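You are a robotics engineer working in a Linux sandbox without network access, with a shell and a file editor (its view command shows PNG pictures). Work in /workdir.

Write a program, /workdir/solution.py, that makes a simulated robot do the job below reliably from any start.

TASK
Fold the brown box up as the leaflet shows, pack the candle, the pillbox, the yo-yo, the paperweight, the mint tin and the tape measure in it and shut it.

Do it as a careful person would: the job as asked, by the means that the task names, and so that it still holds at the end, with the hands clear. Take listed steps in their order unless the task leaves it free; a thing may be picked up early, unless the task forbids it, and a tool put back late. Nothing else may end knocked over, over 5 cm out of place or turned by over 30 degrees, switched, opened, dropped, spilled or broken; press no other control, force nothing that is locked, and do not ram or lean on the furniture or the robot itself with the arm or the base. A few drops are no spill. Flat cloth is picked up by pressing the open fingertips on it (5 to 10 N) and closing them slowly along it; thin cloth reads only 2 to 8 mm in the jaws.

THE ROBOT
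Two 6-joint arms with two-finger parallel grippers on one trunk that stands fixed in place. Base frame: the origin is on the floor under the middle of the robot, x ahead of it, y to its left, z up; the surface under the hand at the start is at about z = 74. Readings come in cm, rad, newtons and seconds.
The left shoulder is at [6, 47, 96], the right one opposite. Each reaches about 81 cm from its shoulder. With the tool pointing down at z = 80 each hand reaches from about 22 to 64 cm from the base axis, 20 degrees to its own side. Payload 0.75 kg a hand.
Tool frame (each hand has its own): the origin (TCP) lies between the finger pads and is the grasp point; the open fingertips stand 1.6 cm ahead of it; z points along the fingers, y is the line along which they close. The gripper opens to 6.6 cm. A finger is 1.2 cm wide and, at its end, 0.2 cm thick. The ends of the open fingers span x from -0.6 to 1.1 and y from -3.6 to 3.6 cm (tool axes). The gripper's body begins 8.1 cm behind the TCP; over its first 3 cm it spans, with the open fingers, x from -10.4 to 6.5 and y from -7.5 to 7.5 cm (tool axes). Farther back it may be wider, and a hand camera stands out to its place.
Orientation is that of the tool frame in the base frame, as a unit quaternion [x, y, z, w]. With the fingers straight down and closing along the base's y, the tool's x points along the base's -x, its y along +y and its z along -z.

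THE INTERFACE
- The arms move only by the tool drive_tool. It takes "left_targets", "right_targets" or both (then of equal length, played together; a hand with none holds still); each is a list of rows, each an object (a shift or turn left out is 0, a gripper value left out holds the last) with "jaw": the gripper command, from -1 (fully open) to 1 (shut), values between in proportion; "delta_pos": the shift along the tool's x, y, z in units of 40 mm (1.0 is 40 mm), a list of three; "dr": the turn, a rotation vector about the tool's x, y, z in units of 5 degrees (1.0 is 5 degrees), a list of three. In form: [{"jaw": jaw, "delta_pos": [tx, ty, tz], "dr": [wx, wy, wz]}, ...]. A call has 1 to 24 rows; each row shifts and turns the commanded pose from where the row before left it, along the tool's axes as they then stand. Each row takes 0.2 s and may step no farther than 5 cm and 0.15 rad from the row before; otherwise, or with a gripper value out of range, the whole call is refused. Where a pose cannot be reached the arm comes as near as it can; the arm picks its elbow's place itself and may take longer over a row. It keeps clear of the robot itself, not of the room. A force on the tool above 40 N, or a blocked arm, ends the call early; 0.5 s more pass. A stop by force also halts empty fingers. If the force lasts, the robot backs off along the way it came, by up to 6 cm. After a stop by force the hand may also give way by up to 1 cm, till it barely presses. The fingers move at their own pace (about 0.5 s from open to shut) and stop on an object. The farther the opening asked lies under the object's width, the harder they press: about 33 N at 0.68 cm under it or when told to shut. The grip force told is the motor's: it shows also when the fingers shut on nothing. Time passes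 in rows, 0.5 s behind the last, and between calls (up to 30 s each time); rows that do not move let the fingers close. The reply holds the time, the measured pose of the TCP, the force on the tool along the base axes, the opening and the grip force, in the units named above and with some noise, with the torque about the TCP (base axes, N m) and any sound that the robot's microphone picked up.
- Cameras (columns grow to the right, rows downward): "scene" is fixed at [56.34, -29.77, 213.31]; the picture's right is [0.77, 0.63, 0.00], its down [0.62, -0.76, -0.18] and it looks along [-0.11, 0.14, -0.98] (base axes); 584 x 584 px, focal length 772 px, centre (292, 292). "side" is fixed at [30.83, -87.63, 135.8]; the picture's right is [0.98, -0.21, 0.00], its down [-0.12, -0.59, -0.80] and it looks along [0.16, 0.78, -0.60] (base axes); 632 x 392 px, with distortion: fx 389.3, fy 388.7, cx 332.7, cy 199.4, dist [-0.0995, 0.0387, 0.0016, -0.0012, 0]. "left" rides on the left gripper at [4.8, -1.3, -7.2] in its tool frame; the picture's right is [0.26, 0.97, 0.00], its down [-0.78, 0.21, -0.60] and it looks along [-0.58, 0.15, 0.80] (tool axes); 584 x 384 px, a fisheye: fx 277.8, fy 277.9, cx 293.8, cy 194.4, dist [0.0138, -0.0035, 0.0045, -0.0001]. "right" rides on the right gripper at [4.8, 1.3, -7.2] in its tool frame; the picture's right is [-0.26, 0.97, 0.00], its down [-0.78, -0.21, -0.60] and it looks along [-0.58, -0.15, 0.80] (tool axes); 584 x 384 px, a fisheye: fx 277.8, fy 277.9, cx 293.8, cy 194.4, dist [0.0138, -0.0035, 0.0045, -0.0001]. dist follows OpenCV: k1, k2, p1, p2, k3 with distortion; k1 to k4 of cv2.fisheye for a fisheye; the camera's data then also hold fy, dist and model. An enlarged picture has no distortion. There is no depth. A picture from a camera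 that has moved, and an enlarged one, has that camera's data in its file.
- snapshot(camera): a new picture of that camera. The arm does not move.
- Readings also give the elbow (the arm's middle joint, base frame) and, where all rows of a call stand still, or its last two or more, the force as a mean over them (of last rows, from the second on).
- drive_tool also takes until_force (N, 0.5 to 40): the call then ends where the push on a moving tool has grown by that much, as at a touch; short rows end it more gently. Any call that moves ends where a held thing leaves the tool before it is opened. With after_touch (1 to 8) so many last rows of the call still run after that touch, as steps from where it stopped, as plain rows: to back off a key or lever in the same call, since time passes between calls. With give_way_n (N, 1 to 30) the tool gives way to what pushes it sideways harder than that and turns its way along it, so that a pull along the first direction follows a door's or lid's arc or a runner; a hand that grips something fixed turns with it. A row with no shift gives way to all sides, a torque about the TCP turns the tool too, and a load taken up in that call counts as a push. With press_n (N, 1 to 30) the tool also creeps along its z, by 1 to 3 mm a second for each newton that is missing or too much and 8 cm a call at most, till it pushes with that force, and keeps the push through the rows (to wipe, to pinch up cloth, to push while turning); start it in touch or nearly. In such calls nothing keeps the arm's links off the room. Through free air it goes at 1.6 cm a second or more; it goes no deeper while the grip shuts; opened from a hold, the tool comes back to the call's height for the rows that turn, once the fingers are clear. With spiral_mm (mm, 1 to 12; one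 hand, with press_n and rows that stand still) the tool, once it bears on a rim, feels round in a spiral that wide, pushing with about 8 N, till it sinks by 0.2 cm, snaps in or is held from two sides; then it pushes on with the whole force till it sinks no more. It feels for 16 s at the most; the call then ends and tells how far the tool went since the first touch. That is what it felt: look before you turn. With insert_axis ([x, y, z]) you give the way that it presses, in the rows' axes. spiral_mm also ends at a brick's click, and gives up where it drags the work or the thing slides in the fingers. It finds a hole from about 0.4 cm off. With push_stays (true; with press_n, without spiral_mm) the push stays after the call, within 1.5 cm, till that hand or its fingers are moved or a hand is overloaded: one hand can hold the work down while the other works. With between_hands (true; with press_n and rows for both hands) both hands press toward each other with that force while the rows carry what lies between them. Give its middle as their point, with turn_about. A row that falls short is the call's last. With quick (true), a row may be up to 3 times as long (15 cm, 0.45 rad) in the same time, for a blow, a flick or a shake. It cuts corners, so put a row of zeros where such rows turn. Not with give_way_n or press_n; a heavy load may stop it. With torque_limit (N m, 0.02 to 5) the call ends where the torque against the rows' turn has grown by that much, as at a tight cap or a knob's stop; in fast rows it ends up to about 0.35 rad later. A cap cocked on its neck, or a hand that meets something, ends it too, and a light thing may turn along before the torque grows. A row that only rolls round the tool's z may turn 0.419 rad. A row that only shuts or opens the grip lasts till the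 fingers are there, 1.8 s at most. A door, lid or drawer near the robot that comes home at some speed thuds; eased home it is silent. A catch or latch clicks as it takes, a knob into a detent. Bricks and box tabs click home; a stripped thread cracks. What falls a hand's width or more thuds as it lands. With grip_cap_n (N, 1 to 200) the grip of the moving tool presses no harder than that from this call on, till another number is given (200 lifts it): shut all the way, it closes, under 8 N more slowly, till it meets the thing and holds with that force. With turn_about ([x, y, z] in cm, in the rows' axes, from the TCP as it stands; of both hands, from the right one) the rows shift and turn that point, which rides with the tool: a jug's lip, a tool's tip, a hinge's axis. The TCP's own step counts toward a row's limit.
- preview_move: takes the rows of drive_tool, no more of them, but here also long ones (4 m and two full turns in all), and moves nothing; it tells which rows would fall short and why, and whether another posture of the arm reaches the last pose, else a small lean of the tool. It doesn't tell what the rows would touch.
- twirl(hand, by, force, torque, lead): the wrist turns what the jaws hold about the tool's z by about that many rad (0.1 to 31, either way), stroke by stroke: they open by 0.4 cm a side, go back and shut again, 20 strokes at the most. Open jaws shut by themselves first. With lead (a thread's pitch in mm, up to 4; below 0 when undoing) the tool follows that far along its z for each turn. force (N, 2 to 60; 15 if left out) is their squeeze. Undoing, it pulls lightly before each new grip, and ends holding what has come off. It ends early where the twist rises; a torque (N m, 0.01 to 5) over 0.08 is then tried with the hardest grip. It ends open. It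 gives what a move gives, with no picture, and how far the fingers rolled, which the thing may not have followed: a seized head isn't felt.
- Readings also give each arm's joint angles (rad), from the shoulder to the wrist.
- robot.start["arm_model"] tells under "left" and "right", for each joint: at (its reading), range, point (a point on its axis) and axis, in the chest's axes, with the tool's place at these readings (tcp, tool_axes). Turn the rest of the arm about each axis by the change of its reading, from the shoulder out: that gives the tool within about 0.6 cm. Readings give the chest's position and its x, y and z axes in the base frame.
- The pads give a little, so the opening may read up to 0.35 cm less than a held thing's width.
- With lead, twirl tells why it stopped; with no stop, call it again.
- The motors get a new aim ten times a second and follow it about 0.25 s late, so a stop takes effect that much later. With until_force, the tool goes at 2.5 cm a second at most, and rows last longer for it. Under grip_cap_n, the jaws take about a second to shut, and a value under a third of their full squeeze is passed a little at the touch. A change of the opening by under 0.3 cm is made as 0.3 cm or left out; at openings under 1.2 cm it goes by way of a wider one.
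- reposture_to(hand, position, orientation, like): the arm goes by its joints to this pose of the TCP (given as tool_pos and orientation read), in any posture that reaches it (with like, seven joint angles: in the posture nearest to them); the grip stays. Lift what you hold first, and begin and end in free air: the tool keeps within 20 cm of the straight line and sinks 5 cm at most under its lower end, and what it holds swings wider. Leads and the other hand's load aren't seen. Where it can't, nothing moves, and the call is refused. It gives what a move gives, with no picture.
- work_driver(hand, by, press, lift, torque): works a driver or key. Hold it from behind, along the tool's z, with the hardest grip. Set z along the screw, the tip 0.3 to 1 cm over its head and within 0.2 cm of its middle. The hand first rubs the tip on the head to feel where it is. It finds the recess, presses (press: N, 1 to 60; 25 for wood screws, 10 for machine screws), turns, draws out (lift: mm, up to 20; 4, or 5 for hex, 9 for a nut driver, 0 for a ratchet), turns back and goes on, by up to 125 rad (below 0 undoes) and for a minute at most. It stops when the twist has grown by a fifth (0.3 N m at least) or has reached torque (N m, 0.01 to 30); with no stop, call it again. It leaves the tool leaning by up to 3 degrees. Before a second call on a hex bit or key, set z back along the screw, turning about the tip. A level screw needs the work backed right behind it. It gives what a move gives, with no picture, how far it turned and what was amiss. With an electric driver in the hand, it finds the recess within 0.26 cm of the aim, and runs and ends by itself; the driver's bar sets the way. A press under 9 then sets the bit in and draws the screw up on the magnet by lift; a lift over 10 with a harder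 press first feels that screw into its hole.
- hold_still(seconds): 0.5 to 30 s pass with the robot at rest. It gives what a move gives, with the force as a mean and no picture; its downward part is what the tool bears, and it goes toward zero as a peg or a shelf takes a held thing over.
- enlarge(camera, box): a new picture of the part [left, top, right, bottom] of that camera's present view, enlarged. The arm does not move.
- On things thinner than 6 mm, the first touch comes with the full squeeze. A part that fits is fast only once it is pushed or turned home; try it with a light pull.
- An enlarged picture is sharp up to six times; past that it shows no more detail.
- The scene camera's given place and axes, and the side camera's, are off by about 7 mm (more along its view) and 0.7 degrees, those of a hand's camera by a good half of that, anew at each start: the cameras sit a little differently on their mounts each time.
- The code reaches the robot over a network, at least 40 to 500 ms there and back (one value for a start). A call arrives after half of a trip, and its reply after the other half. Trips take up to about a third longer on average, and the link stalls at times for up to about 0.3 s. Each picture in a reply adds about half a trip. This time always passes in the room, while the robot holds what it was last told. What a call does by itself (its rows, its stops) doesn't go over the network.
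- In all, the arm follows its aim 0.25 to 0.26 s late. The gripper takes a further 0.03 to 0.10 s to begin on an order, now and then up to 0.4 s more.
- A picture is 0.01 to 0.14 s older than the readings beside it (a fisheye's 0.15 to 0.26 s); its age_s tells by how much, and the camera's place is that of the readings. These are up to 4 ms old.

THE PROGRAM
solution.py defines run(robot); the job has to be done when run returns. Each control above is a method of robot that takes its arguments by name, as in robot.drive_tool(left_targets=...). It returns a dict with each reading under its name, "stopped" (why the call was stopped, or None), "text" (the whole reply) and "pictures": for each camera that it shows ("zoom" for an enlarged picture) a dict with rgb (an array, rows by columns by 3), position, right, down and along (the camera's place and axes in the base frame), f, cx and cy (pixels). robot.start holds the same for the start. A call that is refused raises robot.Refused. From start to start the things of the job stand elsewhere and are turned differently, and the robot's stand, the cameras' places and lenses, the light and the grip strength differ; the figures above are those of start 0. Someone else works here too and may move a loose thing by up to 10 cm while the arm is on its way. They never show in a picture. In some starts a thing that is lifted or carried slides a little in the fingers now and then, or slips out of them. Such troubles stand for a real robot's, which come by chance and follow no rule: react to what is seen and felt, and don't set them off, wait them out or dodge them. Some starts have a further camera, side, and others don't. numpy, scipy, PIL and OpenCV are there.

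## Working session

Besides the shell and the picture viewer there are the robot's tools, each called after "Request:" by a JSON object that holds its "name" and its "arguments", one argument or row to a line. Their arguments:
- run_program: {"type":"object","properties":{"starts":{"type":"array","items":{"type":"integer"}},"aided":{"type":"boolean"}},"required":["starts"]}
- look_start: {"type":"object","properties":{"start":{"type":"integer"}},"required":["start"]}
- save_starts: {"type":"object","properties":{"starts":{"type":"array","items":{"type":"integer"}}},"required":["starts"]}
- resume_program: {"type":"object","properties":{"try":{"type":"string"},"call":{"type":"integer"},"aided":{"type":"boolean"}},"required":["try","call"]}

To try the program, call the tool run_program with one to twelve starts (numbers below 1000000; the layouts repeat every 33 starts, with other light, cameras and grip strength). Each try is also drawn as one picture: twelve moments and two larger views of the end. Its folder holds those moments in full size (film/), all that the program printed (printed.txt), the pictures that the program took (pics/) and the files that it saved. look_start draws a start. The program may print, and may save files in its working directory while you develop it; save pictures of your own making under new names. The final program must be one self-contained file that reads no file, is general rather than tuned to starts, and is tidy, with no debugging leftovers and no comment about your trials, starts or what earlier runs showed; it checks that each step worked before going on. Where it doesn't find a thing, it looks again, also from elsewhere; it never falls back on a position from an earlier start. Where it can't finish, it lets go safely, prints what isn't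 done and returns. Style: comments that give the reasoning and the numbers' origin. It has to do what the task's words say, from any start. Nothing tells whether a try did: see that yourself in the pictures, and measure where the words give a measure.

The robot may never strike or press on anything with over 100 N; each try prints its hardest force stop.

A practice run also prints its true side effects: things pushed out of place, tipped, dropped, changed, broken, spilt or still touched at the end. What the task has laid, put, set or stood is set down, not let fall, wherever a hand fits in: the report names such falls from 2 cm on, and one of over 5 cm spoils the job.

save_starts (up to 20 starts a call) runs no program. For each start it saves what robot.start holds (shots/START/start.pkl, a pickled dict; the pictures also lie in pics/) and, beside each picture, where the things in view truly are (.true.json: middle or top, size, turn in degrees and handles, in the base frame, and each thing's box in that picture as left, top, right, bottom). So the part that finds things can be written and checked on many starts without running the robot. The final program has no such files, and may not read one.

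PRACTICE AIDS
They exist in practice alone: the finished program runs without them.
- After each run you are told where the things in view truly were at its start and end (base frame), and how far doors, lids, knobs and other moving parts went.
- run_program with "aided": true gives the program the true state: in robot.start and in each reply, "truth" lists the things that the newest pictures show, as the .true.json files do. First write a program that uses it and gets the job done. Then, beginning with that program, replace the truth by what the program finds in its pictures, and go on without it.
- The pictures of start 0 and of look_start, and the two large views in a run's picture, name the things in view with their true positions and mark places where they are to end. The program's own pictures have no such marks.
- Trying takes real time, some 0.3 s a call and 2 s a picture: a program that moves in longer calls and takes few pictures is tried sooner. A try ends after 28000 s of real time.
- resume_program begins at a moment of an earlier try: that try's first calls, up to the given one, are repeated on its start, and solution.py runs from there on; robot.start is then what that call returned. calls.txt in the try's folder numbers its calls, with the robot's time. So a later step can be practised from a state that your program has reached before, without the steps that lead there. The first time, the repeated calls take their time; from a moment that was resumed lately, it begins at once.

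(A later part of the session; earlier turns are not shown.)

```bash
cd /workdir; sed -n 381,740p s/g_steps.py
```

```text
            self.seat(job, x * (self.presses > 0))

    def through(self, job, rows, pitch, push, x=-2.0):
        job.left.push = job.box.R @ vec(*push)
        job.left.line(*(job.world(self.pose(*row, pitch, x)) for row in rows), step=0.6)

    def roll(self, job, pitch):
        holder, arm = job.right, job.left
        side = self.hold(job.box.angles["near side"]).opened(3.5)
        job.hover(holder, side)
        holder.line(job.world(side))
        holder.settle(0.15, 2)
        holder.grip(0)
        holder.line(job.world(self.hold(90)), step=1)
        holder.settle(0.15, 2)
        holder.push = -4 * UP
        holder.stay()
        (_, corner, end), _ = job.box.front_profile()
        if bend_of(job.box) < 65:
            start, over, down = (end[0] + 1.6, end[1] - 1.2, 4), self.OVER, self.DOWN
        else:       # a strip that sprang back from an earlier try already hangs over the box
            touch = corner + unit(end - corner) * 3.3
            start, over, down = (touch[0], touch[1] + 1.2, 5.2), [], [(-1.5, 5.8, 5.2), (-3, 4.6, 5.2)]
        job.hover(arm, self.pose(*start, pitch), rise=4, glance=False)
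        arm.line(job.world(self.pose(*start, pitch)))
        arm.settle(0.2, 2)
        self.through(job, over, pitch, (0, -1.5, 0))
        for rows, push in ((down[:2], (0, -1, -3)), (down[2:] + self.IN[:1], (0, 0, -3)), (self.IN[1:], (0, 0, -3))):
            self.through(job, rows, pitch, push)
            if arm.pose().p[2] > arm.goal.p[2] + 1.1:
                self.leave(job, pitch)
                raise Snag("the inner wall does not go down")
        holder.unload()
        holder.grip(4)

    def squeeze(self, job, pitch, x):
        """Returns whether the roll closed."""
        arm = job.left
        self.through(job, self.LOW, pitch, (0, 0, -3), x)
        for force in (8, 14):
            if arm.pose().p[2] > arm.goal.p[2] + 0.4:
                self.through(job, self.LOW[-1:], pitch, (0, 0, -force), x)
        self.through(job, self.SQUEEZE, pitch, (0, 0, 0), x)
        upright, closed = arm.goal, False
        for _ in range(5):
            # Rocking the hand lifts the inner wall off the floor a little, which frees the tabs.
            arm.line(upright.turned(turn(job.box.R @ X, -12), upright.tips), upright, step=0.8)
            closed = arm.grip(0) < self.THICK + 0.03
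            if closed:
                # The squeeze has drawn the box to the hand.
                drawn = job.box.local(arm.pose().tips)[1] - (HALF_DEPTH - ROLL_TOP / 2)
                job.box = job.box.folded(ROLLED).moved(job.box.point(drawn * Y), job.box.yaw)
                break
        self.leave(job, pitch, x)
        return closed

    def leave(self, job, pitch, x=-2.0):
        """Open wide enough for the whole strip, which would wedge between the pads if it sprang back."""
        height = max(job.box.local(job.left.pose().tips)[2], 1.0)
        job.left.push = np.zeros(3)
        job.left.line(*(eased(job.left.hand, job.world(self.pose(y, z, opening, pitch, x)), spare=-0.25)
                        for y, z, opening in ((-2.6, height, 4), (-5, height + 0.5, WIDE), (-4, 9, WIDE))), step=1.2)

    def seat(self, job, x):
        """Press on the roll with the fingertips' broad side across it."""
        arm, on_top = job.left, self.pressing.ways[job.way(self.pressing)][0].shifted(x * X)
        on_top = on_top.shifted(-0.28 * on_top.R[:, 0])     # the middle of a fingertip lies off the tool's axis
        job.hover(arm, on_top, rise=3, glance=False)
        arm.line(job.world(on_top.shifted(1.2 * UP)))
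        arm.settle(0.12, 2)
        arm.line(job.world(on_top), step=0.5)
        for force in (18, 24, 30):
            arm.bear(force)
            if job.rig.clicks >= 2:
                break


class BackEars(Step):
    """Squeeze the back ears flat against the sides so that they rest square; half-way in they jam the back wall."""
    name, hinges = "squaring the back ears", ("far back ear", "near back ear")

    def __init__(self):
        self.pin = Pin("left", vec(0, 3, CARD), (-15, -22, -5), 3)
        self.need = Need("right", {0: [self.pose(end, 2.6, y, 4.5) for end in ENDS for y in (-12, -6.4)]})

    @staticmethod
    def pose(end, inside, y, width):
        """The inner fingertip stands `inside` the side wall's crease."""
        return hand_at(vec(ENDS[end] * (HALF_WIDTH - inside + width / 2), y, 1.8), tipped(20), X, width)

    @staticmethod
    def open_ends(box, wanted):
        return [end for end in ENDS if box.angles[f"{end} back ear"] < wanted]

    def done(self, job):
        return not self.open_ends(job.box, 82)

    def will_do(self, job):
        return not self.open_ends(job.box, 72)

    def needs(self, box):
        return [self.pin.need, self.need]

    def run(self, job):
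        arm, squeeze = job.right, blend([(2.6, -7, 4.5), (0.2, -6.4, 0.4)], 6)
        self.pin.press(job, glance=True)
        for end in self.open_ends(job.box, 82):
            job.hover(arm, self.pose(end, 2.6, -12, 4.5), glance=False)
            arm.line(job.world(self.pose(end, 2.6, -12, 4.5)))
            arm.settle(0.15, 2)
            arm.line(job.world(self.pose(end, *squeeze[0])), step=1)
            arm.cap = 15
            arm.follow(job.world(self.pose(end, *row)) for row in squeeze[1:])
            arm.grip(0, cap=15)
            arm.follow([job.world(self.pose(end, *row)) for row in squeeze[::-1]]
                       + arm.straight(job.world(self.pose(end, 2.6, -10.5, 4.5)), step=0.6,
                                      start=job.world(self.pose(end, *squeeze[0]))))
            arm.cap = 200


BACK_HINGE = PANELS["back wall"].hinge


def on_lid(back, lid, along, out=0.0):
    """The point `along` from the lid's hinge and `out` from its outer face, at these angles of back wall and lid."""
    way, outward = vec(0, -cos(back + lid), sin(back + lid)), vec(0, -sin(back + lid), -cos(back + lid))
    return BACK_HINGE + BACK_WALL * vec(0, -cos(back), sin(back)) + along * way + (out + CARD / 2) * outward


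def on_wing(end, back, lid=0.0, bent=0.0):
    """The hand on a lid wing that is `bent` inward. It pitches less than the lid; the wing slides between the pads."""
    root, grip, ahead = (on_lid(back, lid, along, out) + PANELS[f"{end} wing"].hinge * X
                         for along, out in ((9, -CARD / 2), (9, -1.7), (10, -CARD / 2)))
    return hand_at(grip, tipped(25 - 0.65 * (back + lid)), X).turned(turn(ahead - root, ENDS[end] * bent), root)


def take_wing(job, grip, cap):
    arm, before = job.right, grip.shifted(-4 * grip.R[:, 2]).opened(3)
    job.hover(arm, before, rise=3, glance=False)
    arm.line(job.world(before), job.world(grip))
    arm.settle(0.15, 2)
    arm.grip(0, cap)


def leave_wing(arm):
    arm.grip(3)
    arm.line(arm.goal.shifted(-7 * arm.goal.R[:, 2]))


class RaiseBack(Step):
    """Swing back wall and lid upright by a wing, while the left hand pins the floor; they rest at about 30 degrees."""
    name, hinges = "raising the back wall", ("back wall",)

    def __init__(self):
        self.pin = Pin("left", vec(0, 3, CARD), (-15, -22, -5), 3)
        self.need = Need("right", {end: [on_wing(end, k) for k in (0, 45, 93)] + [on_wing(end, 42, bent=15)]
                                   for end in ENDS})

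    def done(self, job):
        return job.box.angles["back wall"] >= 22

    def needs(self, box):
        return [self.pin.need, self.need]

    def run(self, job):
        end, start = job.way(self.need), job.box.angles["back wall"]
        self.pin.press(job, glance=True)
        take_wing(job, on_wing(end, start), 10)
        # The pads have set the wing square; bent inward before it is let go, it rests as far in as before.
        job.right.follow([job.world(on_wing(end, k)) for k in np.r_[np.linspace(start, 93, 22), np.linspace(93, 42, 12)]]
                         + [job.world(on_wing(end, 42, bent=k)) for k in (5, 10, 15)])
        leave_wing(job.right)
        job.box = job.box.folded({"back wall": 29})


class Shut(Step):
    """The right hand pushes the lid over while the left pins the box. Then the right backs the box, and the left
    takes the lid's front corner between its fingertips and steers the tuck in.

    The tuck has to be steered because it is left sprung: its push on the front wall is all that holds the lid."""
    name, hinges = "shutting the lid", ("back wall",)
    tries = 7
    # Back wall, lid, where the front fingertip pushes, the hand's tilt and opening. In the last row the rear
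    # fingertip has come to lie against the back wall.
    SWING = np.array([(25, 0, 15, 55, 1), (60, 4, 13.5, 55, 1), (88, 10, 11, 50, 2), (89, 35, 7, 45, 4.5),
                      (89, 55, 5, 42, 5.9), (89, 66, 5, 38.5, 5.95)])
    BACK, TUCK = 89, 110        # the tuck's edge clears the front wall by 1 cm at this angle

    def __init__(self):
        self.pin = Pin("left", vec(0, HALF_DEPTH - 0.3, RIM + 0.3), (-45,), 3)
        self.pushing = Need("right", {sign: [self.behind(self.SWING[0], sign)]
                                      + [self.pusher(*row, sign) for row in self.SWING[1:]] for sign in (1, -1)})
        self.steering = Need("left", {way: [self.presser(66, -5, 6, way, 2), self.presser(72, -5, 6, way),
                                            self.nest(72, 45, way), self.nest(81, self.TUCK, way),
                                            self.presser(91, -12, 5, way)]
                                      for way in ((1, 0), (-1, 0), (1, -4), (-1, -4))})
        self.jammed = False

    @staticmethod
    def pusher(back, lid, along, tilt, opening, sign, off=0.0):
        return straddle(on_lid(back, lid, along, off), -Y, -tilt, opening, sign, opening)

    def behind(self, row, sign):
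        return self.pusher(*row, sign, 1.5).shifted(-6 * Y)

    def presser(self, lid, roll, opening, way, off=0.0):
        """A way is the hand's sign and its place along the lid's front edge."""
        return straddle(on_lid(self.BACK, lid, LID - 2, off) + way[1] * X, Y, roll, opening, way[0], opening)

    def nest(self, lid, tuck, way):
        """One fingertip on the lid and the other on the tuck, 2.3 cm from its crease."""
        u, n = 2.3 * vec(cos(tuck), -sin(tuck)) + CARD / 2 * vec(sin(tuck), cos(tuck) - 1)
        _, y, z = on_lid(self.BACK, lid, LID + u, n) - on_lid(self.BACK, lid, LID - 2)
        return self.presser(lid, np.degrees(np.arctan2(z, y)), np.hypot(y, z), way)

    @staticmethod
    def slope(box):
        return box.angles["back wall"] + box.angles["lid"]

    def done(self, job):
        return self.slope(job.box) >= 175

    def will_do(self, job):
        return self.slope(job.box) >= 171

    def wing_bend(self, box):
        """Poses that bend a wing in again if a jam has pushed it out."""
        end = min(ENDS, key=lambda end: box.angles[f"{end} wing"])
        pushed_out = self.jammed and box.angles[f"{end} wing"] < 86
        return [on_wing(end, box.angles["back wall"], box.angles["lid"], k) for k in (0, 6, 12, 18)] * pushed_out

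    def needs(self, box):
        bend = self.wing_bend(box)
        return [self.pin.need, Need("right", {0: bend})] if bend else [self.pin.need, self.pushing, self.steering]

    def run(self, job):
        bend, self.jammed = self.wing_bend(job.box), False
        if bend:
            self.pin.press(job, glance=True)
            take_wing(job, bend[0], 20)
            job.right.follow(map(job.world, bend))
            leave_wing(job.right)
            return
        if self.slope(job.box) > 162:       # the tuck is in, but not right down
            way = job.way(self.steering)
            job.hover(job.left, self.presser(81, -12, 5.5, way), rise=3)
            self.press_home(job, way)
        else:
            self.swing_over(job, job.right, job.way(self.pushing))
        job.box = job.box.folded({**TUCKED, "lid": 90})
        job.rig.call("hold_still", seconds=20)      # a lid that is not held springs open in this time

    def swing_over(self, job, arm, sign):
        back, lid = job.box.angles["back wall"], job.box.angles["lid"]
        if lid > 15:
            # A creased lid would bend before the back wall rose and jam its wings on the ears, so the
            # fingertips push at the corner first, and then spread over back wall and lid.
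            keys = [(back, lid, 0.6, 55, 1.2), (self.BACK, lid, 0.6, 55, 1.2), (self.BACK, 35, 5, 60, 6),
                    self.SWING[-1]]
        else:
            start = [np.interp(back + lid, self.SWING[:, :2].sum(1), column) for column in self.SWING.T[2:]]
            keys = [(back, lid, *start)] + [(b, max(k, lid), *rest) for b, k, *rest in self.SWING
                                            if b + k > back + lid]
        swing = [job.world(self.pusher(*row, sign)) for a, b in zip(keys, keys[1:])
                 for row in blend([a, b], int(abs(np.subtract(b, a)) @ (0.2, 0.2, 0, 0, 1)) + 2)[1:]]
        self.pin.press(job, glance=True)
        job.hover(arm, self.behind(keys[0], sign), rise=4, glance=False)
        behind = job.world(self.behind(keys[0], sign))
        arm.line(behind, job.world(self.pusher(*keys[0], sign, 1)))
        try:
            self.jammed = True
            arm.follow(swing)
            job.note("swung")
            if (arm.goal.p - arm.pose().p) @ arm.goal.R[:, 2] > 0.8:       # friction alone leaves half of that
                raise Snag("the lid has jammed")
            arm.settle(0.1, 2)
            self.jammed = False
            self.steer(job, job.left, job.way(self.steering))
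        except Snag:
            # Let go of, the lid would spring against the hand and shove the box, so it is eased open again.
            job.left.back_off()
            reached = np.argmin([np.linalg.norm(pose.p - arm.pose().p) for pose in swing])
            arm.follow(swing[reached::-1])
            arm.line(behind)
            job.box = job.box.folded({"back wall": 48, "lid": 30})
            raise
        arm.line(arm.goal.shifted(-4 * arm.goal.R[:, 2]))

    def steer(self, job, arm, way):
        arm.unload()
        arm.line(arm.goal.shifted(job.box.R @ vec(0, 7, 5)))
        clear = self.presser(66, -5, 6, way, 2)
        arm.travel(job.world(clear.shifted(vec(0, 6, 1))), 10)
        arm.line(job.world(clear))
        arm.settle(0.15, 2)
        arm.line(job.world(self.presser(72, -5, 6, way)), step=0.6)
        job.note("taken")
        start = np.clip(job.box.angles["tuck"] - 12, 30, 70)
        arm.line(job.world(self.nest(72, start, way)), step=0.6)
        arm.follow(job.world(self.nest(72, tuck, way)) for tuck in np.linspace(start, self.TUCK, 12))
        arm.settle(0.1, 2)
        job.note("nested")
        # The outer finger comes to lie on the front wall at about 82 degrees; the lid goes on down as it lets go.
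        arm.follow(job.world(self.nest(lid, self.TUCK, way)) for lid in (*range(73, 84), 83))
        job.note("in")
        arm.line(job.world(self.presser(86, -12, 3, way)), job.world(self.presser(86, -12, 5.5, way)), step=0.6)
        self.press_home(job, way)

    def press_home(self, job, way):
        job.left.line(job.world(self.presser(91, -12, 5.5, way)), step=0.4)
        job.note("down")
        job.rig.call("hold_still", seconds=10)      # the creases settle in this time
        job.left.line(job.world(self.presser(91, -12, 5.5, way, 3)), step=0.6)
        job.note("left off")


class Carry:
    """Take the box to another place: by a side wall that stands, or by pressing on the floor and sliding it."""

    def __init__(self, room, box):
        ways = {}
        for end, s in ENDS.items():
            angle = box.angles[f"{end} side"]
            grip = PANELS[f"{end} side"].hinge + 2.5 * vec(s * cos(angle), 0, sin(angle))
            ways.update({("grip", end, k): [hand_at(grip, -UP, k * X, 3)] for k in (-1, 1) if angle > 62})
        self.turns = bool(ways)     # a pressed blank drags on the table too much for the fingertips to turn it
        spots = () if ways else (0,) if max(box.angles[f"{end} side"] for end in ENDS) > 20 else (-5, -11, 2)
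        ways.update({("press", y, k): [hand_at(vec(0, y, CARD), -UP, turn(UP, k) @ Y, 2.4)]
                     for y in spots for k in (0, 90, -90)})
        here = {way: place_of(room, box).ease("right", poses)[0] for way, poses in ways.items()}
        self.need = Need("right", {way: ways[way] for way in ways if here[way] >= min(max(here.values()), 0)})

    def run(self, job, place):
        arm, ways = job.right, self.need.ways
        both = Places(job.room, np.array([job.box.origin, place.origin]), vec(job.box.yaw, place.yaw))
        way = max(ways, key=lambda k: min(both.ease("right", ways[k]).min(), 0.5))
        pose = ways[way][0]
        job.hover(arm, pose)
        arm.line(job.world(pose), step=1.5)
        goal = place.world(pose.opened(None))
        if self.turns:
            arm.grip(0)
            # The pads set the wall's angle. It is left leaning out a little, or a lid wing could land on its rim.
            root, outward = PANELS[f"{way[1]} side"].hinge, turn(Y, 4 * ENDS[way[1]])
            goal = place.world(pose.opened(None).shifted(X * (root - pose.tips)).turned(outward, root))
        else:
            arm.bear(19)
        job.box = place
        arm.line(goal, step=1)
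        arm.settle(0.2)
        arm.unload()
        arm.grip(pose.opening)
```

```bash
cd /workdir; cat s/c_box.py; cat w/load.py; cat w/t22.py; ls runs/084_start51; cat runs/084_start51/out.txt
```

```text
# ----------------------------------------------------------------------------------------------- box model
# Box frame: origin under the middle of the floor, Y toward the front wall, X toward the "far" side (the box
# is worked with its front to the robot's left). Outlines are measured on the flat blank.

CARD = 0.3                          # thickness; every hinge lies in the middle of it
HALF_WIDTH, HALF_DEPTH = 10.15, 8.65
WALL, ROLL_TOP, INNER_WALL, BACK_WALL, LID = 4.51, 0.67, 4.29, 4.57, 16.28     # hinge to hinge or edge
RIM = 4.8                           # height of the rolled front wall
ENDS = {"far": 1, "near": -1}


class Panel(NamedTuple):
    parent: Optional[str]
    hinge: np.ndarray       # middle of the crease, on the flat blank
    out: np.ndarray         # direction from the crease to the free edge, on the flat blank
    outline: list           # counter-clockwise


def mirrored(points):
    return [(-x, y) for x, y in points[::-1]]


def blank_panels():
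    def panel(parent, x, y, out, outline):
        return Panel(parent, vec(x, y, CARD / 2), out, outline)

    def across(parent, y, out, half):
        return panel(parent, 0, y, out, half + mirrored(half))

    panels = {
        "floor": across(None, 0, Y, [(10.15, -8.65), (10.15, 8.65)]),
        "front wall": across("floor", 8.65, Y, [(10.2, 8.65), (10.33, 9.25), (10.33, 13.16)]),
        "wall top": across("front wall", 13.16, Y, [(9.92, 13.16), (9.92, 13.83)]),
        "inner wall": across("wall top", 13.83, Y, [(9.92, 13.83), (9.62, 18.12), (7.37, 18.12), (7.18, 18.43),
                                                    (4.08, 18.43), (3.88, 18.12)]),
        "back wall": across("floor", -8.65, -Y, [(10.19, -13.22), (10.19, -8.65)]),
        "lid": across("back wall", -13.22, -Y, [(9.66, -29.5), (9.66, -13.22)]),
        "tuck": across("lid", -29.5, -Y, [(8.08, -33.24), (9.28, -29.5)]),
    }
    for end, s in ENDS.items():
        flip = list if s > 0 else mirrored
        side = f"{end} side"
        panels[side] = panel("floor", 10.15 * s, 0, s * X, flip([(10.15, -8.3), (14.7, -8.3), (14.7, 8.3),
                                                                 (10.15, 8.3)]))
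        panels[f"{end} front ear"] = panel(side, 12.5 * s, 8.3, Y, flip([
            (10.52, 8.3), (14.51, 8.3), (14.51, 12.2), (13.52, 14.17), (10.52, 14.17)]))
        panels[f"{end} back ear"] = panel(side, 12.5 * s, -8.3, -Y, flip([
            (10.52, -8.3), (10.52, -13.63), (13.52, -13.63), (14.51, -11.62), (14.51, -8.3)]))
        panels[f"{end} wing"] = panel("lid", 9.66 * s, -22.5, s * X, flip([
            (9.66, -13.8), (9.66, -28.95), (13.45, -27.45), (13.45, -17.93), (12.47, -16.05), (11.52, -14.78),
            (10.61, -14.08)]))
    return panels


PANELS = blank_panels()
NAMES = list(PANELS)
HINGES = NAMES[1:]
CELL, CORNER = 0.04, vec(-16, -35)      # grain and origin of the blank's raster


def blank_raster():
    """Which panel each point of the flat blank belongs to; -1 beside it."""
    raster = np.full((1400, 800), -1, np.int16)
    for k, panel in enumerate(PANELS.values()):
        corners = ((np.array(panel.outline) - CORNER) / CELL - 0.5) * 16
        cv2.fillPoly(raster, [np.round(corners).astype(np.int32)], k, shift=4)
    return raster


RASTER = blank_raster()


def panel_under(xy):
    cells = np.clip((xy - CORNER) / CELL, 0, [799, 1399]).astype(int)
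    return RASTER[cells[..., 1], cells[..., 0]]


def edge_samples(spacing=0.45):
    """Points along all cut edges and creases: panel, place, outward normal and the crease's hinge or 0."""
    samples = []
    for k, panel in enumerate(PANELS.values()):
        corners = np.array(panel.outline, float)
        for a, b in zip(corners, np.roll(corners, -1, 0)):
            length = np.linalg.norm(b - a)
            count, normal = int((length - 0.3) / spacing), vec(b[1] - a[1], a[0] - b[0]) / length
            for share in (np.arange(count) + 0.5) / max(count, 1):
                place = a + (b - a) * (0.15 + share * (length - 0.3)) / length
                beyond = panel_under(place + 0.08 * normal)
                if beyond < 0 or NAMES[beyond] == panel.parent or PANELS[NAMES[beyond]].parent == NAMES[k]:
                    samples.append((k, (*place, CARD / 2), (*normal, 0), max(k, beyond) * (beyond >= 0)))
    return [np.array(column) for column in zip(*samples)]


EDGE_PANEL, EDGE_PLACE, EDGE_NORMAL, EDGE_HINGE = edge_samples()
# The rolled front wall holds itself, its ears and the sides square.
ROLLED = {"front wall": 90, "wall top": 83, "inner wall": 97, "far side": 90, "near side": 90,
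          "far front ear": 90, "near front ear": 90}
# So do the walls hold all that hangs on the lid, once its tuck is in.
TUCKED = {"back wall": 88, "tuck": 88, "far wing": 90, "near wing": 90, "far back ear": 90, "near back ear": 90}


class Box:
    """Where the box stands and how far each crease is folded."""

    def __init__(self, origin, yaw, angles=None):
        self.origin, self.yaw = vec(*origin), float(yaw)
        self.angles = dict(angles or dict.fromkeys(HINGES, 0.0))

    def moved(self, origin, yaw):
        return Box(origin, yaw, self.angles)

    def put(self, pose):
        return self.moved(pose.p, np.degrees(np.arctan2(pose.R[1, 0], pose.R[0, 0])))

    def folded(self, angles):
        return Box(self.origin, self.yaw, {**self.angles, **angles})

    @property
    def R(self):
        return turn(UP, self.yaw)

    def point(self, local):
        return self.origin + local @ self.R.T

    def local(self, point):
        return (point - self.origin) @ self.R

    def world(self, pose):
        return Pose(self.point(pose.p), self.R @ pose.R, pose.opening)

    def own(self, pose):
        return Pose(self.local(pose.p), self.R.T @ pose.R, pose.opening)

    def holds(self, point):
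        return (abs(self.local(point)[:2]) < (HALF_WIDTH, HALF_DEPTH)).all()

    def frames(self):
        """For each panel the rotation and shift that take the flat blank's points to the base frame."""
        frames = {"floor": (self.R, self.origin)}
        for name in HINGES:
            panel = PANELS[name]
            R, t = frames[panel.parent]
            fold = turn(np.cross(panel.out, UP), self.angles[name])
            frames[name] = (R @ fold, t + R @ (panel.hinge - fold @ panel.hinge))
        return [np.array(column) for column in zip(*(frames[name] for name in NAMES))]

    def edges(self):
        R, t = self.frames()
        return np.einsum("nij,nj->ni", R[EDGE_PANEL], EDGE_PLACE) + t[EDGE_PANEL]

    def lines(self):
        """Every edge sample on the inner and then on the outer face, and the edge's direction there."""
        R = self.frames()[0][EDGE_PANEL]
        middle, out, face = self.edges(), np.einsum("nij,nj->ni", R, EDGE_NORMAL), R[..., 2]
        # The inner faces of a folded crease meet short of the hinge.
        short = np.tan(np.radians(np.clip(self.edge_angles(), 0, 120) / 2))
        inner = middle + (face - out * short[:, None]) * CARD / 2
        return np.r_[inner, middle - face * CARD / 2], np.tile(np.cross(out, face), (2, 1))

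    def edge_angles(self):
        return vec(0, *(self.angles[name] for name in HINGES))[EDGE_HINGE]

    def has(self, angles):
        return angles.items() <= self.angles.items()

    def loose_hinges(self):
        """The creases that are bent and free to swing."""
        held = HINGES if self.has(TUCKED) else ROLLED if self.has(ROLLED) else ()
        return [name for name in HINGES if self.angles[name] > 4 and name not in held]

    def cast(self, eye, rays):
        """How far each ray goes till it meets card, and the panel that it meets (-1: none)."""
        depth, met = np.full(rays.shape[:-1], np.inf), np.full(rays.shape[:-1], -1)
        for k, (R, t) in enumerate(zip(*self.frames())):
            start, along = (eye - t) @ R, rays @ R
            for face in (0.0, CARD / 2, CARD):
                reach = (face - start[2]) / (along[..., 2] + 1e-12)
                hit = (reach > 0) & (reach < depth) & (panel_under(start[:2] + reach[..., None] * along[..., :2]) == k)
                depth[hit], met[hit] = reach[hit], k
        return depth, met

    def front_profile(self):
        """Joints of the front wall's strip as (y, z) from its hinge, and the direction of each piece."""
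        slopes = np.cumsum([self.angles[name] for name in ("front wall", "wall top", "inner wall")])
        pieces = np.c_[cos(slopes), sin(slopes)] * vec(WALL, ROLL_TOP, INNER_WALL)[:, None]
        return np.cumsum(pieces, 0), slopes
import pickle,json,glob,sys,time,os
for f in sorted(glob.glob('/workdir/s/*.py')): exec(compile(open(f).read(),f,'exec'))
sys.path.insert(0,'/workdir/w'); from mont import mont
np.set_printoptions(precision=2,suppress=True,linewidth=200)
def bodies_of(r): return np.concatenate([body_of(h,vec(*r[h+'_joint angles'])[[0,1,3,4,5,6]],r[h+'_width']) for h in('right','left')])
def start(s):
    st=pickle.load(open(f'/workdir/shots/{s}/start.pkl','rb'))
    T={t['name']:t for f in glob.glob(f'/workdir/shots/{s}/pics/*.true.json') for t in json.load(open(f))['things']}
    return st,T
def draw(cam,box,scale=1):
    im=cv2.resize(np.ascontiguousarray(cam.image[...,::-1]).astype(np.uint8),None,fx=scale,fy=scale); L=Lines(cam,box)
    for u,p,s in zip(L.pixels,L.polarity,L.support(1)):
        cv2.circle(im,tuple(int(k) for k in((u+.5)*scale-.5)*16),10,((0,255,0) if p else(255,255,0)) if s>.45 else ((0,0,255) if p else(255,0,255)),-1,shift=4)
    return im
def rec(f):
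    d=pickle.load(open(f,'rb')); k=d['cam']; d['c']=Camera(k['raw'],k['bodies']).placed(k['p'],k['R']); d['b']=Box(*d['box']); k=d.get('slant'); d['s']=k and Camera(k['raw'],k['bodies']).placed(k['p'],k['R']); return d
exec(open('/workdir/w/load.py').read())
def job_of(run,state):
    s=pickle.load(open(f'/workdir/runs/{run}/{state}','rb')); cam=lambda d:Camera(d['raw'],d['bodies']).placed(d['p'],d['R'])
    j=Job.__new__(Job); j.whole=cam(s['whole']); j.box,j.blank=Box(*s['box']),Box(*s['blank']); j.overviews=[cam(d) for d in s['overviews']]; j.map_room(); return j
def at(run,n,kind='look'):
    for f in sorted(glob.glob(f'/workdir/runs/{run}/d*_{kind}.pkl')):
        if pickle.load(open(f,'rb'))['n']>=n: return rec(f)
if __name__=='__main__':
    j=job_of('080_start12','state_931.pkl'); d=at('080_start12',931,'things'); c=d['c']; c.room=j.room
    floor = j.box.point(np.array([(x, y, 0) for x in (-10, 10) for y in (-9, 9)]))
    places = np.r_[floor[:, :2], j.room.grid.xy[j.room.off_board < 0]]
    v=TopView(c,places.min(0)-16,places.max(0)+16,TABLE+2.6); F=v.find(KINDS,j.open_to_search(v,{}),j.support); print(v.scores)
    t0=time.time(); t,s=v.find_fallen(KINDS[3],j.open_to_search(v,F),j.support); print(t[1:],t.kind.width,s,time.time()-t0)
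    c=at('080_start12',931)['c']; c.room=j.room
    v2=TopView(c,t.foot[:2]-7,t.foot[:2]+7,TABLE+2.6); t,s=v2.find_fallen(KINDS[3],j.open_to_search(v2,F),j.support); print(t[1:],t.kind.width,s,d['truth']['paperweight'])
    F['p']=t
    for k in KINDS:
        t,s=v.find_fallen(k,j.open_to_search(v,F),j.support); print('false',k.name,t[1:],s)
calls.txt
d001_look.pkl
d002_look.pkl
d003_look.pkl
d004_look.pkl
d005_look.pkl
d006_look.pkl
d007_look.pkl
d008_look.pkl
d009_look.pkl
d010_glance.pkl
d011_look.pkl
d012_look.pkl
d013_look.pkl
d014_look.pkl
d015_look.pkl
film
film.png
out.txt
pics
printed.txt
solution.py
state_1146.pkl
trace.txt
STEP 1146 shutting the lid
  carry to [ 40. -10.] 0.0
  look 1161 t1945 [40.2 -9.8] 1 err [-0.2  0.1 -0.1] K70/74 fbe88/92
   way l 1 -0.5
Stopped (a pose is out of the left arm's reach); looking again.
  look 1196 t2017 [40.2 -9.4] 1 err [-0.3  0.2 -0. ] B51/49 L30/33 K74/74
   way l 1 -0.3
     taken F89 T81 I98 B82 L51 K120 fbe93 nbe102 [1.  1.3] tilt 0 err [ 1.2 -1.2  0.2] [ 1.1  8.  11.5]
     nested F89 T81 I98 B89 L41 K109 fbe93 nbe102 [0.9 1.6] tilt 0 err [ 1.  -0.4  0.3] [-0.4  5.6  8.3]
     in F89 T81 I98 B91 L43 K77 fbe93 nfe90 [0.9 1.6] tilt 0 err [ 0.8 -0.2  0.1] [-0.   5.9  6.3]
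     down F89 T81 I98 B78 L53 K121 fbe93 nfe90 [1.4 1.9] tilt 0 err [ 1.3 -1.1  0.1] [1.3 8.3 6.5]
     left off F89 T81 I98 B84 L46 K121 fbe93 nfe90 [1.4 1.9] tilt 0 err [ 1.2 -0.7  0.2] [0.9 9.  7.2]
  look 1239 t2133 [41.  -7.4] -2 err [-0.2  0.1 -0.2] B51/49 L30/33 K82/77 nbe102/102 nw76/75
  carry to [39. -9.] -4.0
  look 1252 t2171 [39.2 -9. ] -3 err [-0.3  0.1 -0.4] 
   way l 1 0.2
     taken F89 T85 I94 B80 L52 K125 fbe93 nbe102 [0.8 1.9] tilt 0 err [ 0.9 -1.   0.1] [ 1.5  8.4 11. ]
     nested F89 T85 I94 B84 L45 K113 fbe93 nbe102 [0.3 2.3] tilt 0 err [ 0.6 -0.2  0.2] [0.  5.8 8.5]
     in F89 T85 I94 B88 L46 K79 fbe93 nbe102 [0.3 2.3] tilt 0 err [ 0.3 -0.  -0.1] [0.  6.  6.2]
     down F89 T85 I94 B71 L55 ffe90 fbe93 nfe90 [1.5 3.2] tilt 0 err [ 0.9 -0.8 -0.1] [1.5 8.9 5.4]
     left off F89 T85 I94 B77 L45 K106 fbe93 nbe102 [1.5 3.2] tilt 0 err [ 0.9 -0.6  0.1] [1.3 9.2 7.3]
  look 1295 t2274 [40.5 -5.7] -7 err [-0.2  0.2 -0.8] B66/50 L12/33 K86/79 nbe96/102 nw76/74
  carry to [39. -9.] -4.0
  look 1307 t2312 [39.1 -8.9] -2 err [-0.2  0.2 -0.2] B66/49 L12/33 K86/79 fw93/90 nbe103/102
   STOP 1319 row 6 (right hand): the force on the tool passed its limit 
Stopped (the force on the tool passed its limit at 43 N); looking again.
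  look 1331 t2363 [39.6 -8.7] -1 err [-0.2  0.1 -0.7] B51/49 K81/79 fw89/90 nw70/73
  carry to [ 41. -12.] 12.0
  look 1345 t2407 [ 40.9 -11.8] 11 err [-0.3 -0.1 -0.6] K77/79 nbe106/102
  look 1359 t2448 [ 45.4 -17.2] -10 err [-0.8 -3.2 -0.2] B69/41 L12/31 K68/78 fbe90 fw93/90 nbe92/101 nw85/87
  carry to [ 40. -10.] 0.0
   glance 1363 [0.57 3.29] -0.2244748077669314
Stopped (the box has moved); looking again.
  look 1371 t2489 [ 46. -14.] -10 err [-0.2  0.  -0.4] B57/41 L14/31 K78/78 fw94/90 nbe102/101
  carry to [ 40. -10.] 0.0
  look 1385 t2522 [40.1 -9.9] 0 err [-0.3  0.1 -0. ] B57/42 L14/31 fw93/90 nbe106/101
Stopped (a wing has caught on a side wall); looking again.
  look 1412 t2578 [40.2 -9.6] 0 err [-0.2  0.2 -0.8] B57/49 L24/33 nbe102/102
  carry to [ 41. -12.] 12.0
  look 1426 t2620 [ 41. -12.] 11 err [-0.3 -0.1 -0.8] B57/48 L24/33 K74/78 nbe106/102
  look 1443 t2679 [ 44.5 -15. ] 6 err [-0.  -2.2 -0.3] B72/44 L6/29 K60/63 fbe108 nbe118/101
Giving up: shutting the lid does not take. Not done: shutting the lid.
```

```bash
cd /workdir; cat s/f_room.py; cat s/d_cam.py
```

```text
# ------------------------------------------------------------------------------------------ the table's map

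CARD_WARMTH = 0.46      # how much warmer card is than the grey table, under any light
BOARD_TOP, THING_TOP, BASKET_TOP = 0.9, 3.6, 7.6       # heights over the table


def neutral_of(view, seen):
    """Warmth and lightness of the table, the commonest bright and colourless surface in a view."""
    warm, light = warmth(view)[seen], lightness(view)[seen]
    plain = (abs(warm) < 0.25) & (light > np.percentile(light, 35))
    counts, edges = np.histogram(warm[plain], 25, (-0.25, 0.25))
    common = plain & (abs(warm - edges[counts.argmax()] - 0.01) < 0.03)
    return np.median(warm[common]), np.median(light[common])


def find_box(camera, box, turns):
    """Slide the box's silhouette over the card-coloured parts of the table, turned by each of `turns`."""
    grid = Grid((0, -90), (90, 45), 0.5)
    view, seen = grid.view(camera, TABLE), ~camera.misses(grid.points(TABLE))
    neutral, table_light = neutral_of(view, seen)
    card = np.clip((warmth(view) - neutral) / CARD_WARMTH * 2 - 1, -1, 1)
    card[~seen | ((card < 0) & (lightness(view) < table_light - 0.7))] = 0      # the robot hides what lies there
    patch = Grid(box.origin[:2] - 40, box.origin[:2] + 40.1, grid.cell)
    shape = box.cast(camera.p, unit(patch.points(TABLE) - camera.p))[1] >= 0
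    rim = morph(shape, cv2.MORPH_DILATE, 4) & ~shape
    # The rim weighs as much as the shape, so a stretch of wooden floor scores nothing.
    template = (shape / shape.sum() - rim / rim.sum()).astype(np.float32)
    best = (-np.inf,)
    for angle in turns:
        turned = cv2.warpAffine(template, cv2.getRotationMatrix2D((80, 80), -float(angle), 1), (161, 161))
        score = cv2.filter2D(card.astype(np.float32), -1, turned, borderType=cv2.BORDER_CONSTANT)
        cell = np.unravel_index(score.argmax(), score.shape)
        best = max(best, (score[cell], *grid.xy[cell], angle))
    score, x, y, angle = best
    return box.moved((x, y, TABLE), (box.yaw + angle + 180) % 360 - 180), score


def parts_of(mask):
    """The connected parts of a mask, largest first."""
    count, labels, stats, _ = cv2.connectedComponentsWithStats(mask.astype(np.uint8))
    return [labels == k for k in sorted(range(1, count), key=lambda k: -stats[k, cv2.CC_STAT_AREA])]


def filled(shape, corners):
    return cv2.fillPoly(np.zeros(shape, np.uint8), [np.round(corners).astype(np.int32)], 1) > 0


def points_of(mask):
    return cv2.findNonZero(mask.astype(np.uint8))


class Room:
    """Where the table ends and how high the things on it stand."""
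    LEVELS = vec(0, 1.6, 4.2, 6.2, 8.3, 11, 15, 20)

    def __init__(self, cameras, blank):
        """The pictures differ in where the arms stand; the brightest of them shows each spot."""
        self.caution = 0.0      # room that is asked on top, after a move was refused
        grid = self.grid = Grid((5, -85), (90, 65), 0.4)
        views = np.array([grid.view(camera, TABLE) for camera in cameras])
        behind = np.array([camera.misses(grid.points(TABLE)) for camera in cameras])
        brightest = (np.array([blur(lightness(view), 2) for view in views]) - 9 * behind).argmax(0)
        view, seen = np.take_along_axis(views, brightest[None, ..., None], 0)[0], ~behind.all(0)
        self.neutral, self.light = neutral_of(view, seen)
        warm, light = blur(warmth(view), 1) - self.neutral, lightness(view) - self.light
        on_blank = morph(panel_under(blank.local(grid.points(TABLE))[..., :2]) >= 0, cv2.MORPH_DILATE, 5)

        blue = parts_of(morph(seen & (warm < -0.25), cv2.MORPH_CLOSE, 1))
        if not blue:
            raise Unfinished("the board is not in view")
        board = filled(seen.shape, cv2.boxPoints(cv2.minAreaRect(points_of(blue[0]))))
        self.off_board = grid.distance_to(board)
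        open_ground = morph(seen, cv2.MORPH_ERODE, 2) & ~on_blank & (self.off_board > 1.5)

        # The table's near edge is the line that best parts its grey from the wooden floor and the robot's stand.
        near = open_ground & (abs(grid.xy[..., 1]) < 45) & (grid.xy[..., 0] < 55)
        votes, lines = np.where((abs(warm) < 0.12) & (light > -0.45), 1, -1)[near], []
        for heading in range(-70, 71, 2):
            inward = vec(cos(heading), sin(heading))
            below, marks = np.histogram(grid.xy[near] @ inward, np.arange(0, 40, grid.cell), weights=votes)
            lines.append((np.cumsum(below).min() + votes[grid.xy[near] @ inward < 0].sum(),
                          marks[np.cumsum(below).argmin() + 1], *inward))
        self.edge = vec(*min(lines)[1:])

        # Leaflet and baskets are cream-coloured, a little warmer than the table even where that is shaded.
        standing = open_ground & (abs(warm) > 0.055) & (self.support(grid.xy) > 2)
        self.height = np.select([self.off_board < -1.8, board], [THING_TOP, BOARD_TOP], 0.0)
        brown = morph(warm > 0.2, cv2.MORPH_OPEN, 2)
        for part in parts_of(morph(morph(standing, cv2.MORPH_OPEN, 1), cv2.MORPH_CLOSE, 2)):
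            if part.sum() * grid.cell ** 2 > 25:
                part = filled(part.shape, cv2.convexHull(points_of(part)))
                if len(parts_of(part & brown)) > 4:
                    # The leaflet, known by its many drawings, leans back: it rises by 1.3 cm a cm at most.
                    self.height[part] = (1 + 1.3 * grid.cell * np.cumsum(part, axis=1))[part]
                else:
                    self.height[morph(part, cv2.MORPH_DILATE, 3)] = BASKET_TOP
        self.clear = np.array([grid.distance_to(self.height > max(level - 0.6, 0)) for level in self.LEVELS])

    def support(self, points):
        """How far inside the table's edge the points lie."""
        return points[..., :2] @ self.edge[1:] - self.edge[0]

    def clearance(self, points):
        """Level distance from each point to the nearest thing that stands as high."""
        level = np.clip(np.searchsorted(self.LEVELS, points[..., 2] - TABLE, "right") - 1, 0, None)
        cells = np.clip(np.round(self.grid.cells(points)), 0, vec(*self.height.shape[::-1]) - 1).astype(int)
        return self.clear[level, cells[..., 1], cells[..., 0]]

    def ease(self, hand, p, R):
        return np.minimum(ease(hand, p, R), self.clearance(outline_of(p, R)).min(-1) - 0.8) - self.caution


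class Need(NamedTuple):
    """What a step asks of one arm: any one of the ways, each a few key poses in the box frame."""
    hand: str
    ways: dict


class Places:
    """Many places for the box, judged all at once."""

    def __init__(self, room, origins, yaws):
        self.room, self.origins, self.yaws = room, origins, yaws
        self.R = turn(UP, yaws)

    def points(self, local):
        return self.origins[:, None] + local @ np.swapaxes(self.R, 1, 2)

    def only(self, chosen):
        return Places(self.room, self.origins[chosen], self.yaws[chosen])

    def footing(self, box):
        """Room round the box; its floor and side walls have to lie on the table."""
        clear = self.room.clearance(self.points(box.local(box.edges()[::4]))).min(1) - 0.6
        reach = HALF_WIDTH + (4.2 if box.angles["near side"] < 50 else 0)
        feet = [(-reach, 0, 0)] + [(-9, y, 0) for y in (-8, 8)] + [(-7, -26, 0)]
        return np.minimum(clear, self.room.support(self.points(np.array(feet))).min(1))

    def ease(self, hand, poses):
        p, R = self.points(np.array([pose.p for pose in poses])), self.R[:, None] @ np.array([pose.R for pose in poses])
        return np.fmin(self.room.ease(hand, p, R).min(1), wrist_ease(inverse(hand, p, R)))

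    def suit(self, needs):
        worst = np.full(len(self.yaws), 9.0)
        for need in needs:
            worst = np.minimum(worst, np.max([self.ease(need.hand, poses) for poses in need.ways.values()], 0))
        return worst


def place_of(room, box):
    return Places(room, box.origin[None], vec(box.yaw))


def best_way(room, box, need):
    """The first way that has room enough, or else the roomiest."""
    here = place_of(room, box)
    return max(need.ways, key=lambda way: min(here.ease(need.hand, need.ways[way])[0], 0.5))


def better_place(room, box, needs, later, carry):
    """Where to move the box for `needs`, with an eye on `later`; None if it is as well off where it is."""
    here = place_of(room, box)
    now = min(here.suit(needs)[0], here.footing(box)[0] + 1)
    if now >= 0:
        return None
    yaws = np.arange(-60, 36, 4.0) if carry.turns else box.yaw
    x, y, yaw = (k.ravel() for k in np.meshgrid(np.arange(26, 50.0), np.arange(-38, -4.0), yaws))
    places = Places(room, np.c_[x, y, np.full_like(x, TABLE)], yaw)
    least = min(here.footing(box)[0], 0.3) - 0.3
    for share in (1, 0.75, 0.5, 0.25):      # the way there has to be as free as the place itself
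        on_the_way = Places(room, box.origin + (places.origins - box.origin) * share,
                            box.yaw + (places.yaws - box.yaw) * share)
        places = places.only(on_the_way.footing(box) >= least)
        if not len(places.yaws):
            return None
    suit = np.minimum(places.suit(needs + [carry.need]), places.footing(box) + 1)
    trip = np.linalg.norm(places.origins - box.origin, axis=1) + abs(places.yaws - box.yaw) / 4
    best = np.argmax(np.minimum(suit, 1.5) + 0.3 * np.clip(places.suit(later), -4, 1) - 0.02 * trip)
    return box.moved(places.origins[best], places.yaws[best]) if suit[best] > now + 0.3 else None


# ------------------------------------------------------------------------------------------------- cameras

class Camera:
    """A picture with the lens and the pose of the camera that took it."""

    def __init__(self, picture, bodies, room=None):
        self.image, self.bodies, self.room = np.asarray(picture["rgb"], np.float32), bodies, room
        smooth = blur(self.image, 0.8)
        self.features = np.dstack([warmth(smooth), lightness(smooth)])
        self.p = vec(*picture["position"])
        u, _, v = np.linalg.svd(np.c_[picture["right"], picture["down"], picture["along"]])
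        self.R = u @ v
        self.focal = vec(picture["f"], picture.get("fy", picture["f"]))
        self.centre = vec(picture["cx"], picture["cy"]) - 0.5       # pixel centres lie at whole numbers
        self.fisheye = picture.get("model") == "fisheye"
        self.dist = vec(*picture.get("dist", [0] * 5))
        self.size = vec(*self.image.shape[1::-1])

    def placed(self, p, R):
        other = copy.copy(self)
        other.p, other.R = p, R
        return other

    def misses(self, points):
        """Which points lie outside the picture or behind the robot."""
        return ~self.shows(self.project(points)) | hidden_by(self.bodies, self.p, points)

    def on_table(self, pixels):
        """Which pixels look at the table; against the wooden floor beyond its edge, card does not show."""
        rays = self.rays(pixels)
        return self.room is None or self.room.support(self.p + rays * (TABLE - self.p[2]) / rays[..., 2:]) > 0

    def widening(self, angle):
        return 1 + np.polyval(self.dist[3::-1], angle ** 2) * angle ** 2

    def project(self, points):
        v = (points - self.p) @ self.R
        if self.fisheye:
            off_axis = np.hypot(v[..., :1], v[..., 1:2]) + 1e-9
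            angle = np.arctan2(off_axis, v[..., 2:])
            return v[..., :2] / off_axis * angle * self.widening(angle) * self.focal + self.centre
        return v[..., :2] / np.maximum(v[..., 2:], 1e-3) * self.focal + self.centre

    def rays(self, pixels):
        v = (pixels - self.centre) / self.focal
        if not self.fisheye:
            return unit(np.concatenate([v, np.ones_like(v[..., :1])], -1)) @ self.R.T
        angle = radius = np.linalg.norm(v, axis=-1, keepdims=True) + 1e-9
        for _ in range(4):
            angle = radius / self.widening(angle)
        return np.concatenate([v / radius * np.sin(angle), np.cos(angle)], -1) @ self.R.T

    def shows(self, pixels, border=3):
        return ((pixels > border) & (pixels < self.size - 1 - border)).all(-1)

    def frame_round(self, points, spare=12):
        """The square part of the picture that holds these points."""
        pixels = self.project(points)
        low, high = pixels.min(0) - spare, pixels.max(0) + spare
        half = min(max((high - low).max(), self.size[0] / 6), self.size.min()) / 2
        middle = np.clip((low + high) / 2, half, self.size - half)
        return np.r_[middle - half, middle + half]


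def sample(image, pixels, outside=0.0):
    """Bilinear samples at an array of pixel places of two or more dimensions."""
    return cv2.remap(image, pixels[..., 0].astype(np.float32), pixels[..., 1].astype(np.float32),
                     cv2.INTER_LINEAR, borderMode=cv2.BORDER_CONSTANT, borderValue=(outside,) * 3)


def blur(image, sigma):
    return cv2.GaussianBlur(image, (0, 0), sigma)


def disc(radius):
    return cv2.getStructuringElement(cv2.MORPH_ELLIPSE, (2 * radius + 1,) * 2)


def morph(mask, operation, radius):
    return cv2.morphologyEx(mask.astype(np.uint8), operation, disc(radius)) > 0


def warmth(image):
    """Red against blue, free of brightness: about 0.6 on card, 0 on the table and the robot, below on blue."""
    return np.log((image[..., 0] + 8) / (image[..., 2] + 8))


def lightness(image):
    return np.log(image.mean(-1) + 8)


class Grid:
    """A level raster in the base frame; its rows run along y and its columns along x."""

    def __init__(self, low, high, cell):
        self.low, self.cell = vec(*low), cell
        self.xy = np.stack(np.meshgrid(*(np.arange(a, b, cell, float) for a, b in zip(low, high))), -1)

    def points(self, z):
        return np.concatenate([self.xy, np.full_like(self.xy[..., :1], z)], -1)

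    def cells(self, points):
        return (points[..., :2] - self.low) / self.cell

    def look_up(self, values, points):
        cells = np.clip(np.round(self.cells(points)), 0, vec(*self.xy.shape[1::-1]) - 1).astype(int)
        return values[cells[..., 1], cells[..., 0]]

    def view(self, camera, z):
        """The picture as seen from straight above, true for whatever lies at height z."""
        points = self.points(z)
        pixels = camera.project(points)
        pixels_per_cell = self.cell * camera.focal[0] / np.linalg.norm(points.mean((0, 1)) - camera.p)
        return sample(blur(camera.image, max(0.4 * pixels_per_cell, 0.5)), pixels)

    def distance_to(self, mask):
        """Signed distance in cm, negative inside the mask."""
        def outside(k):
            return cv2.distanceTransform((~k).astype(np.uint8), cv2.DIST_L2, 5)

        return np.clip((outside(mask) - outside(~mask)) * self.cell, -50, 50)
```

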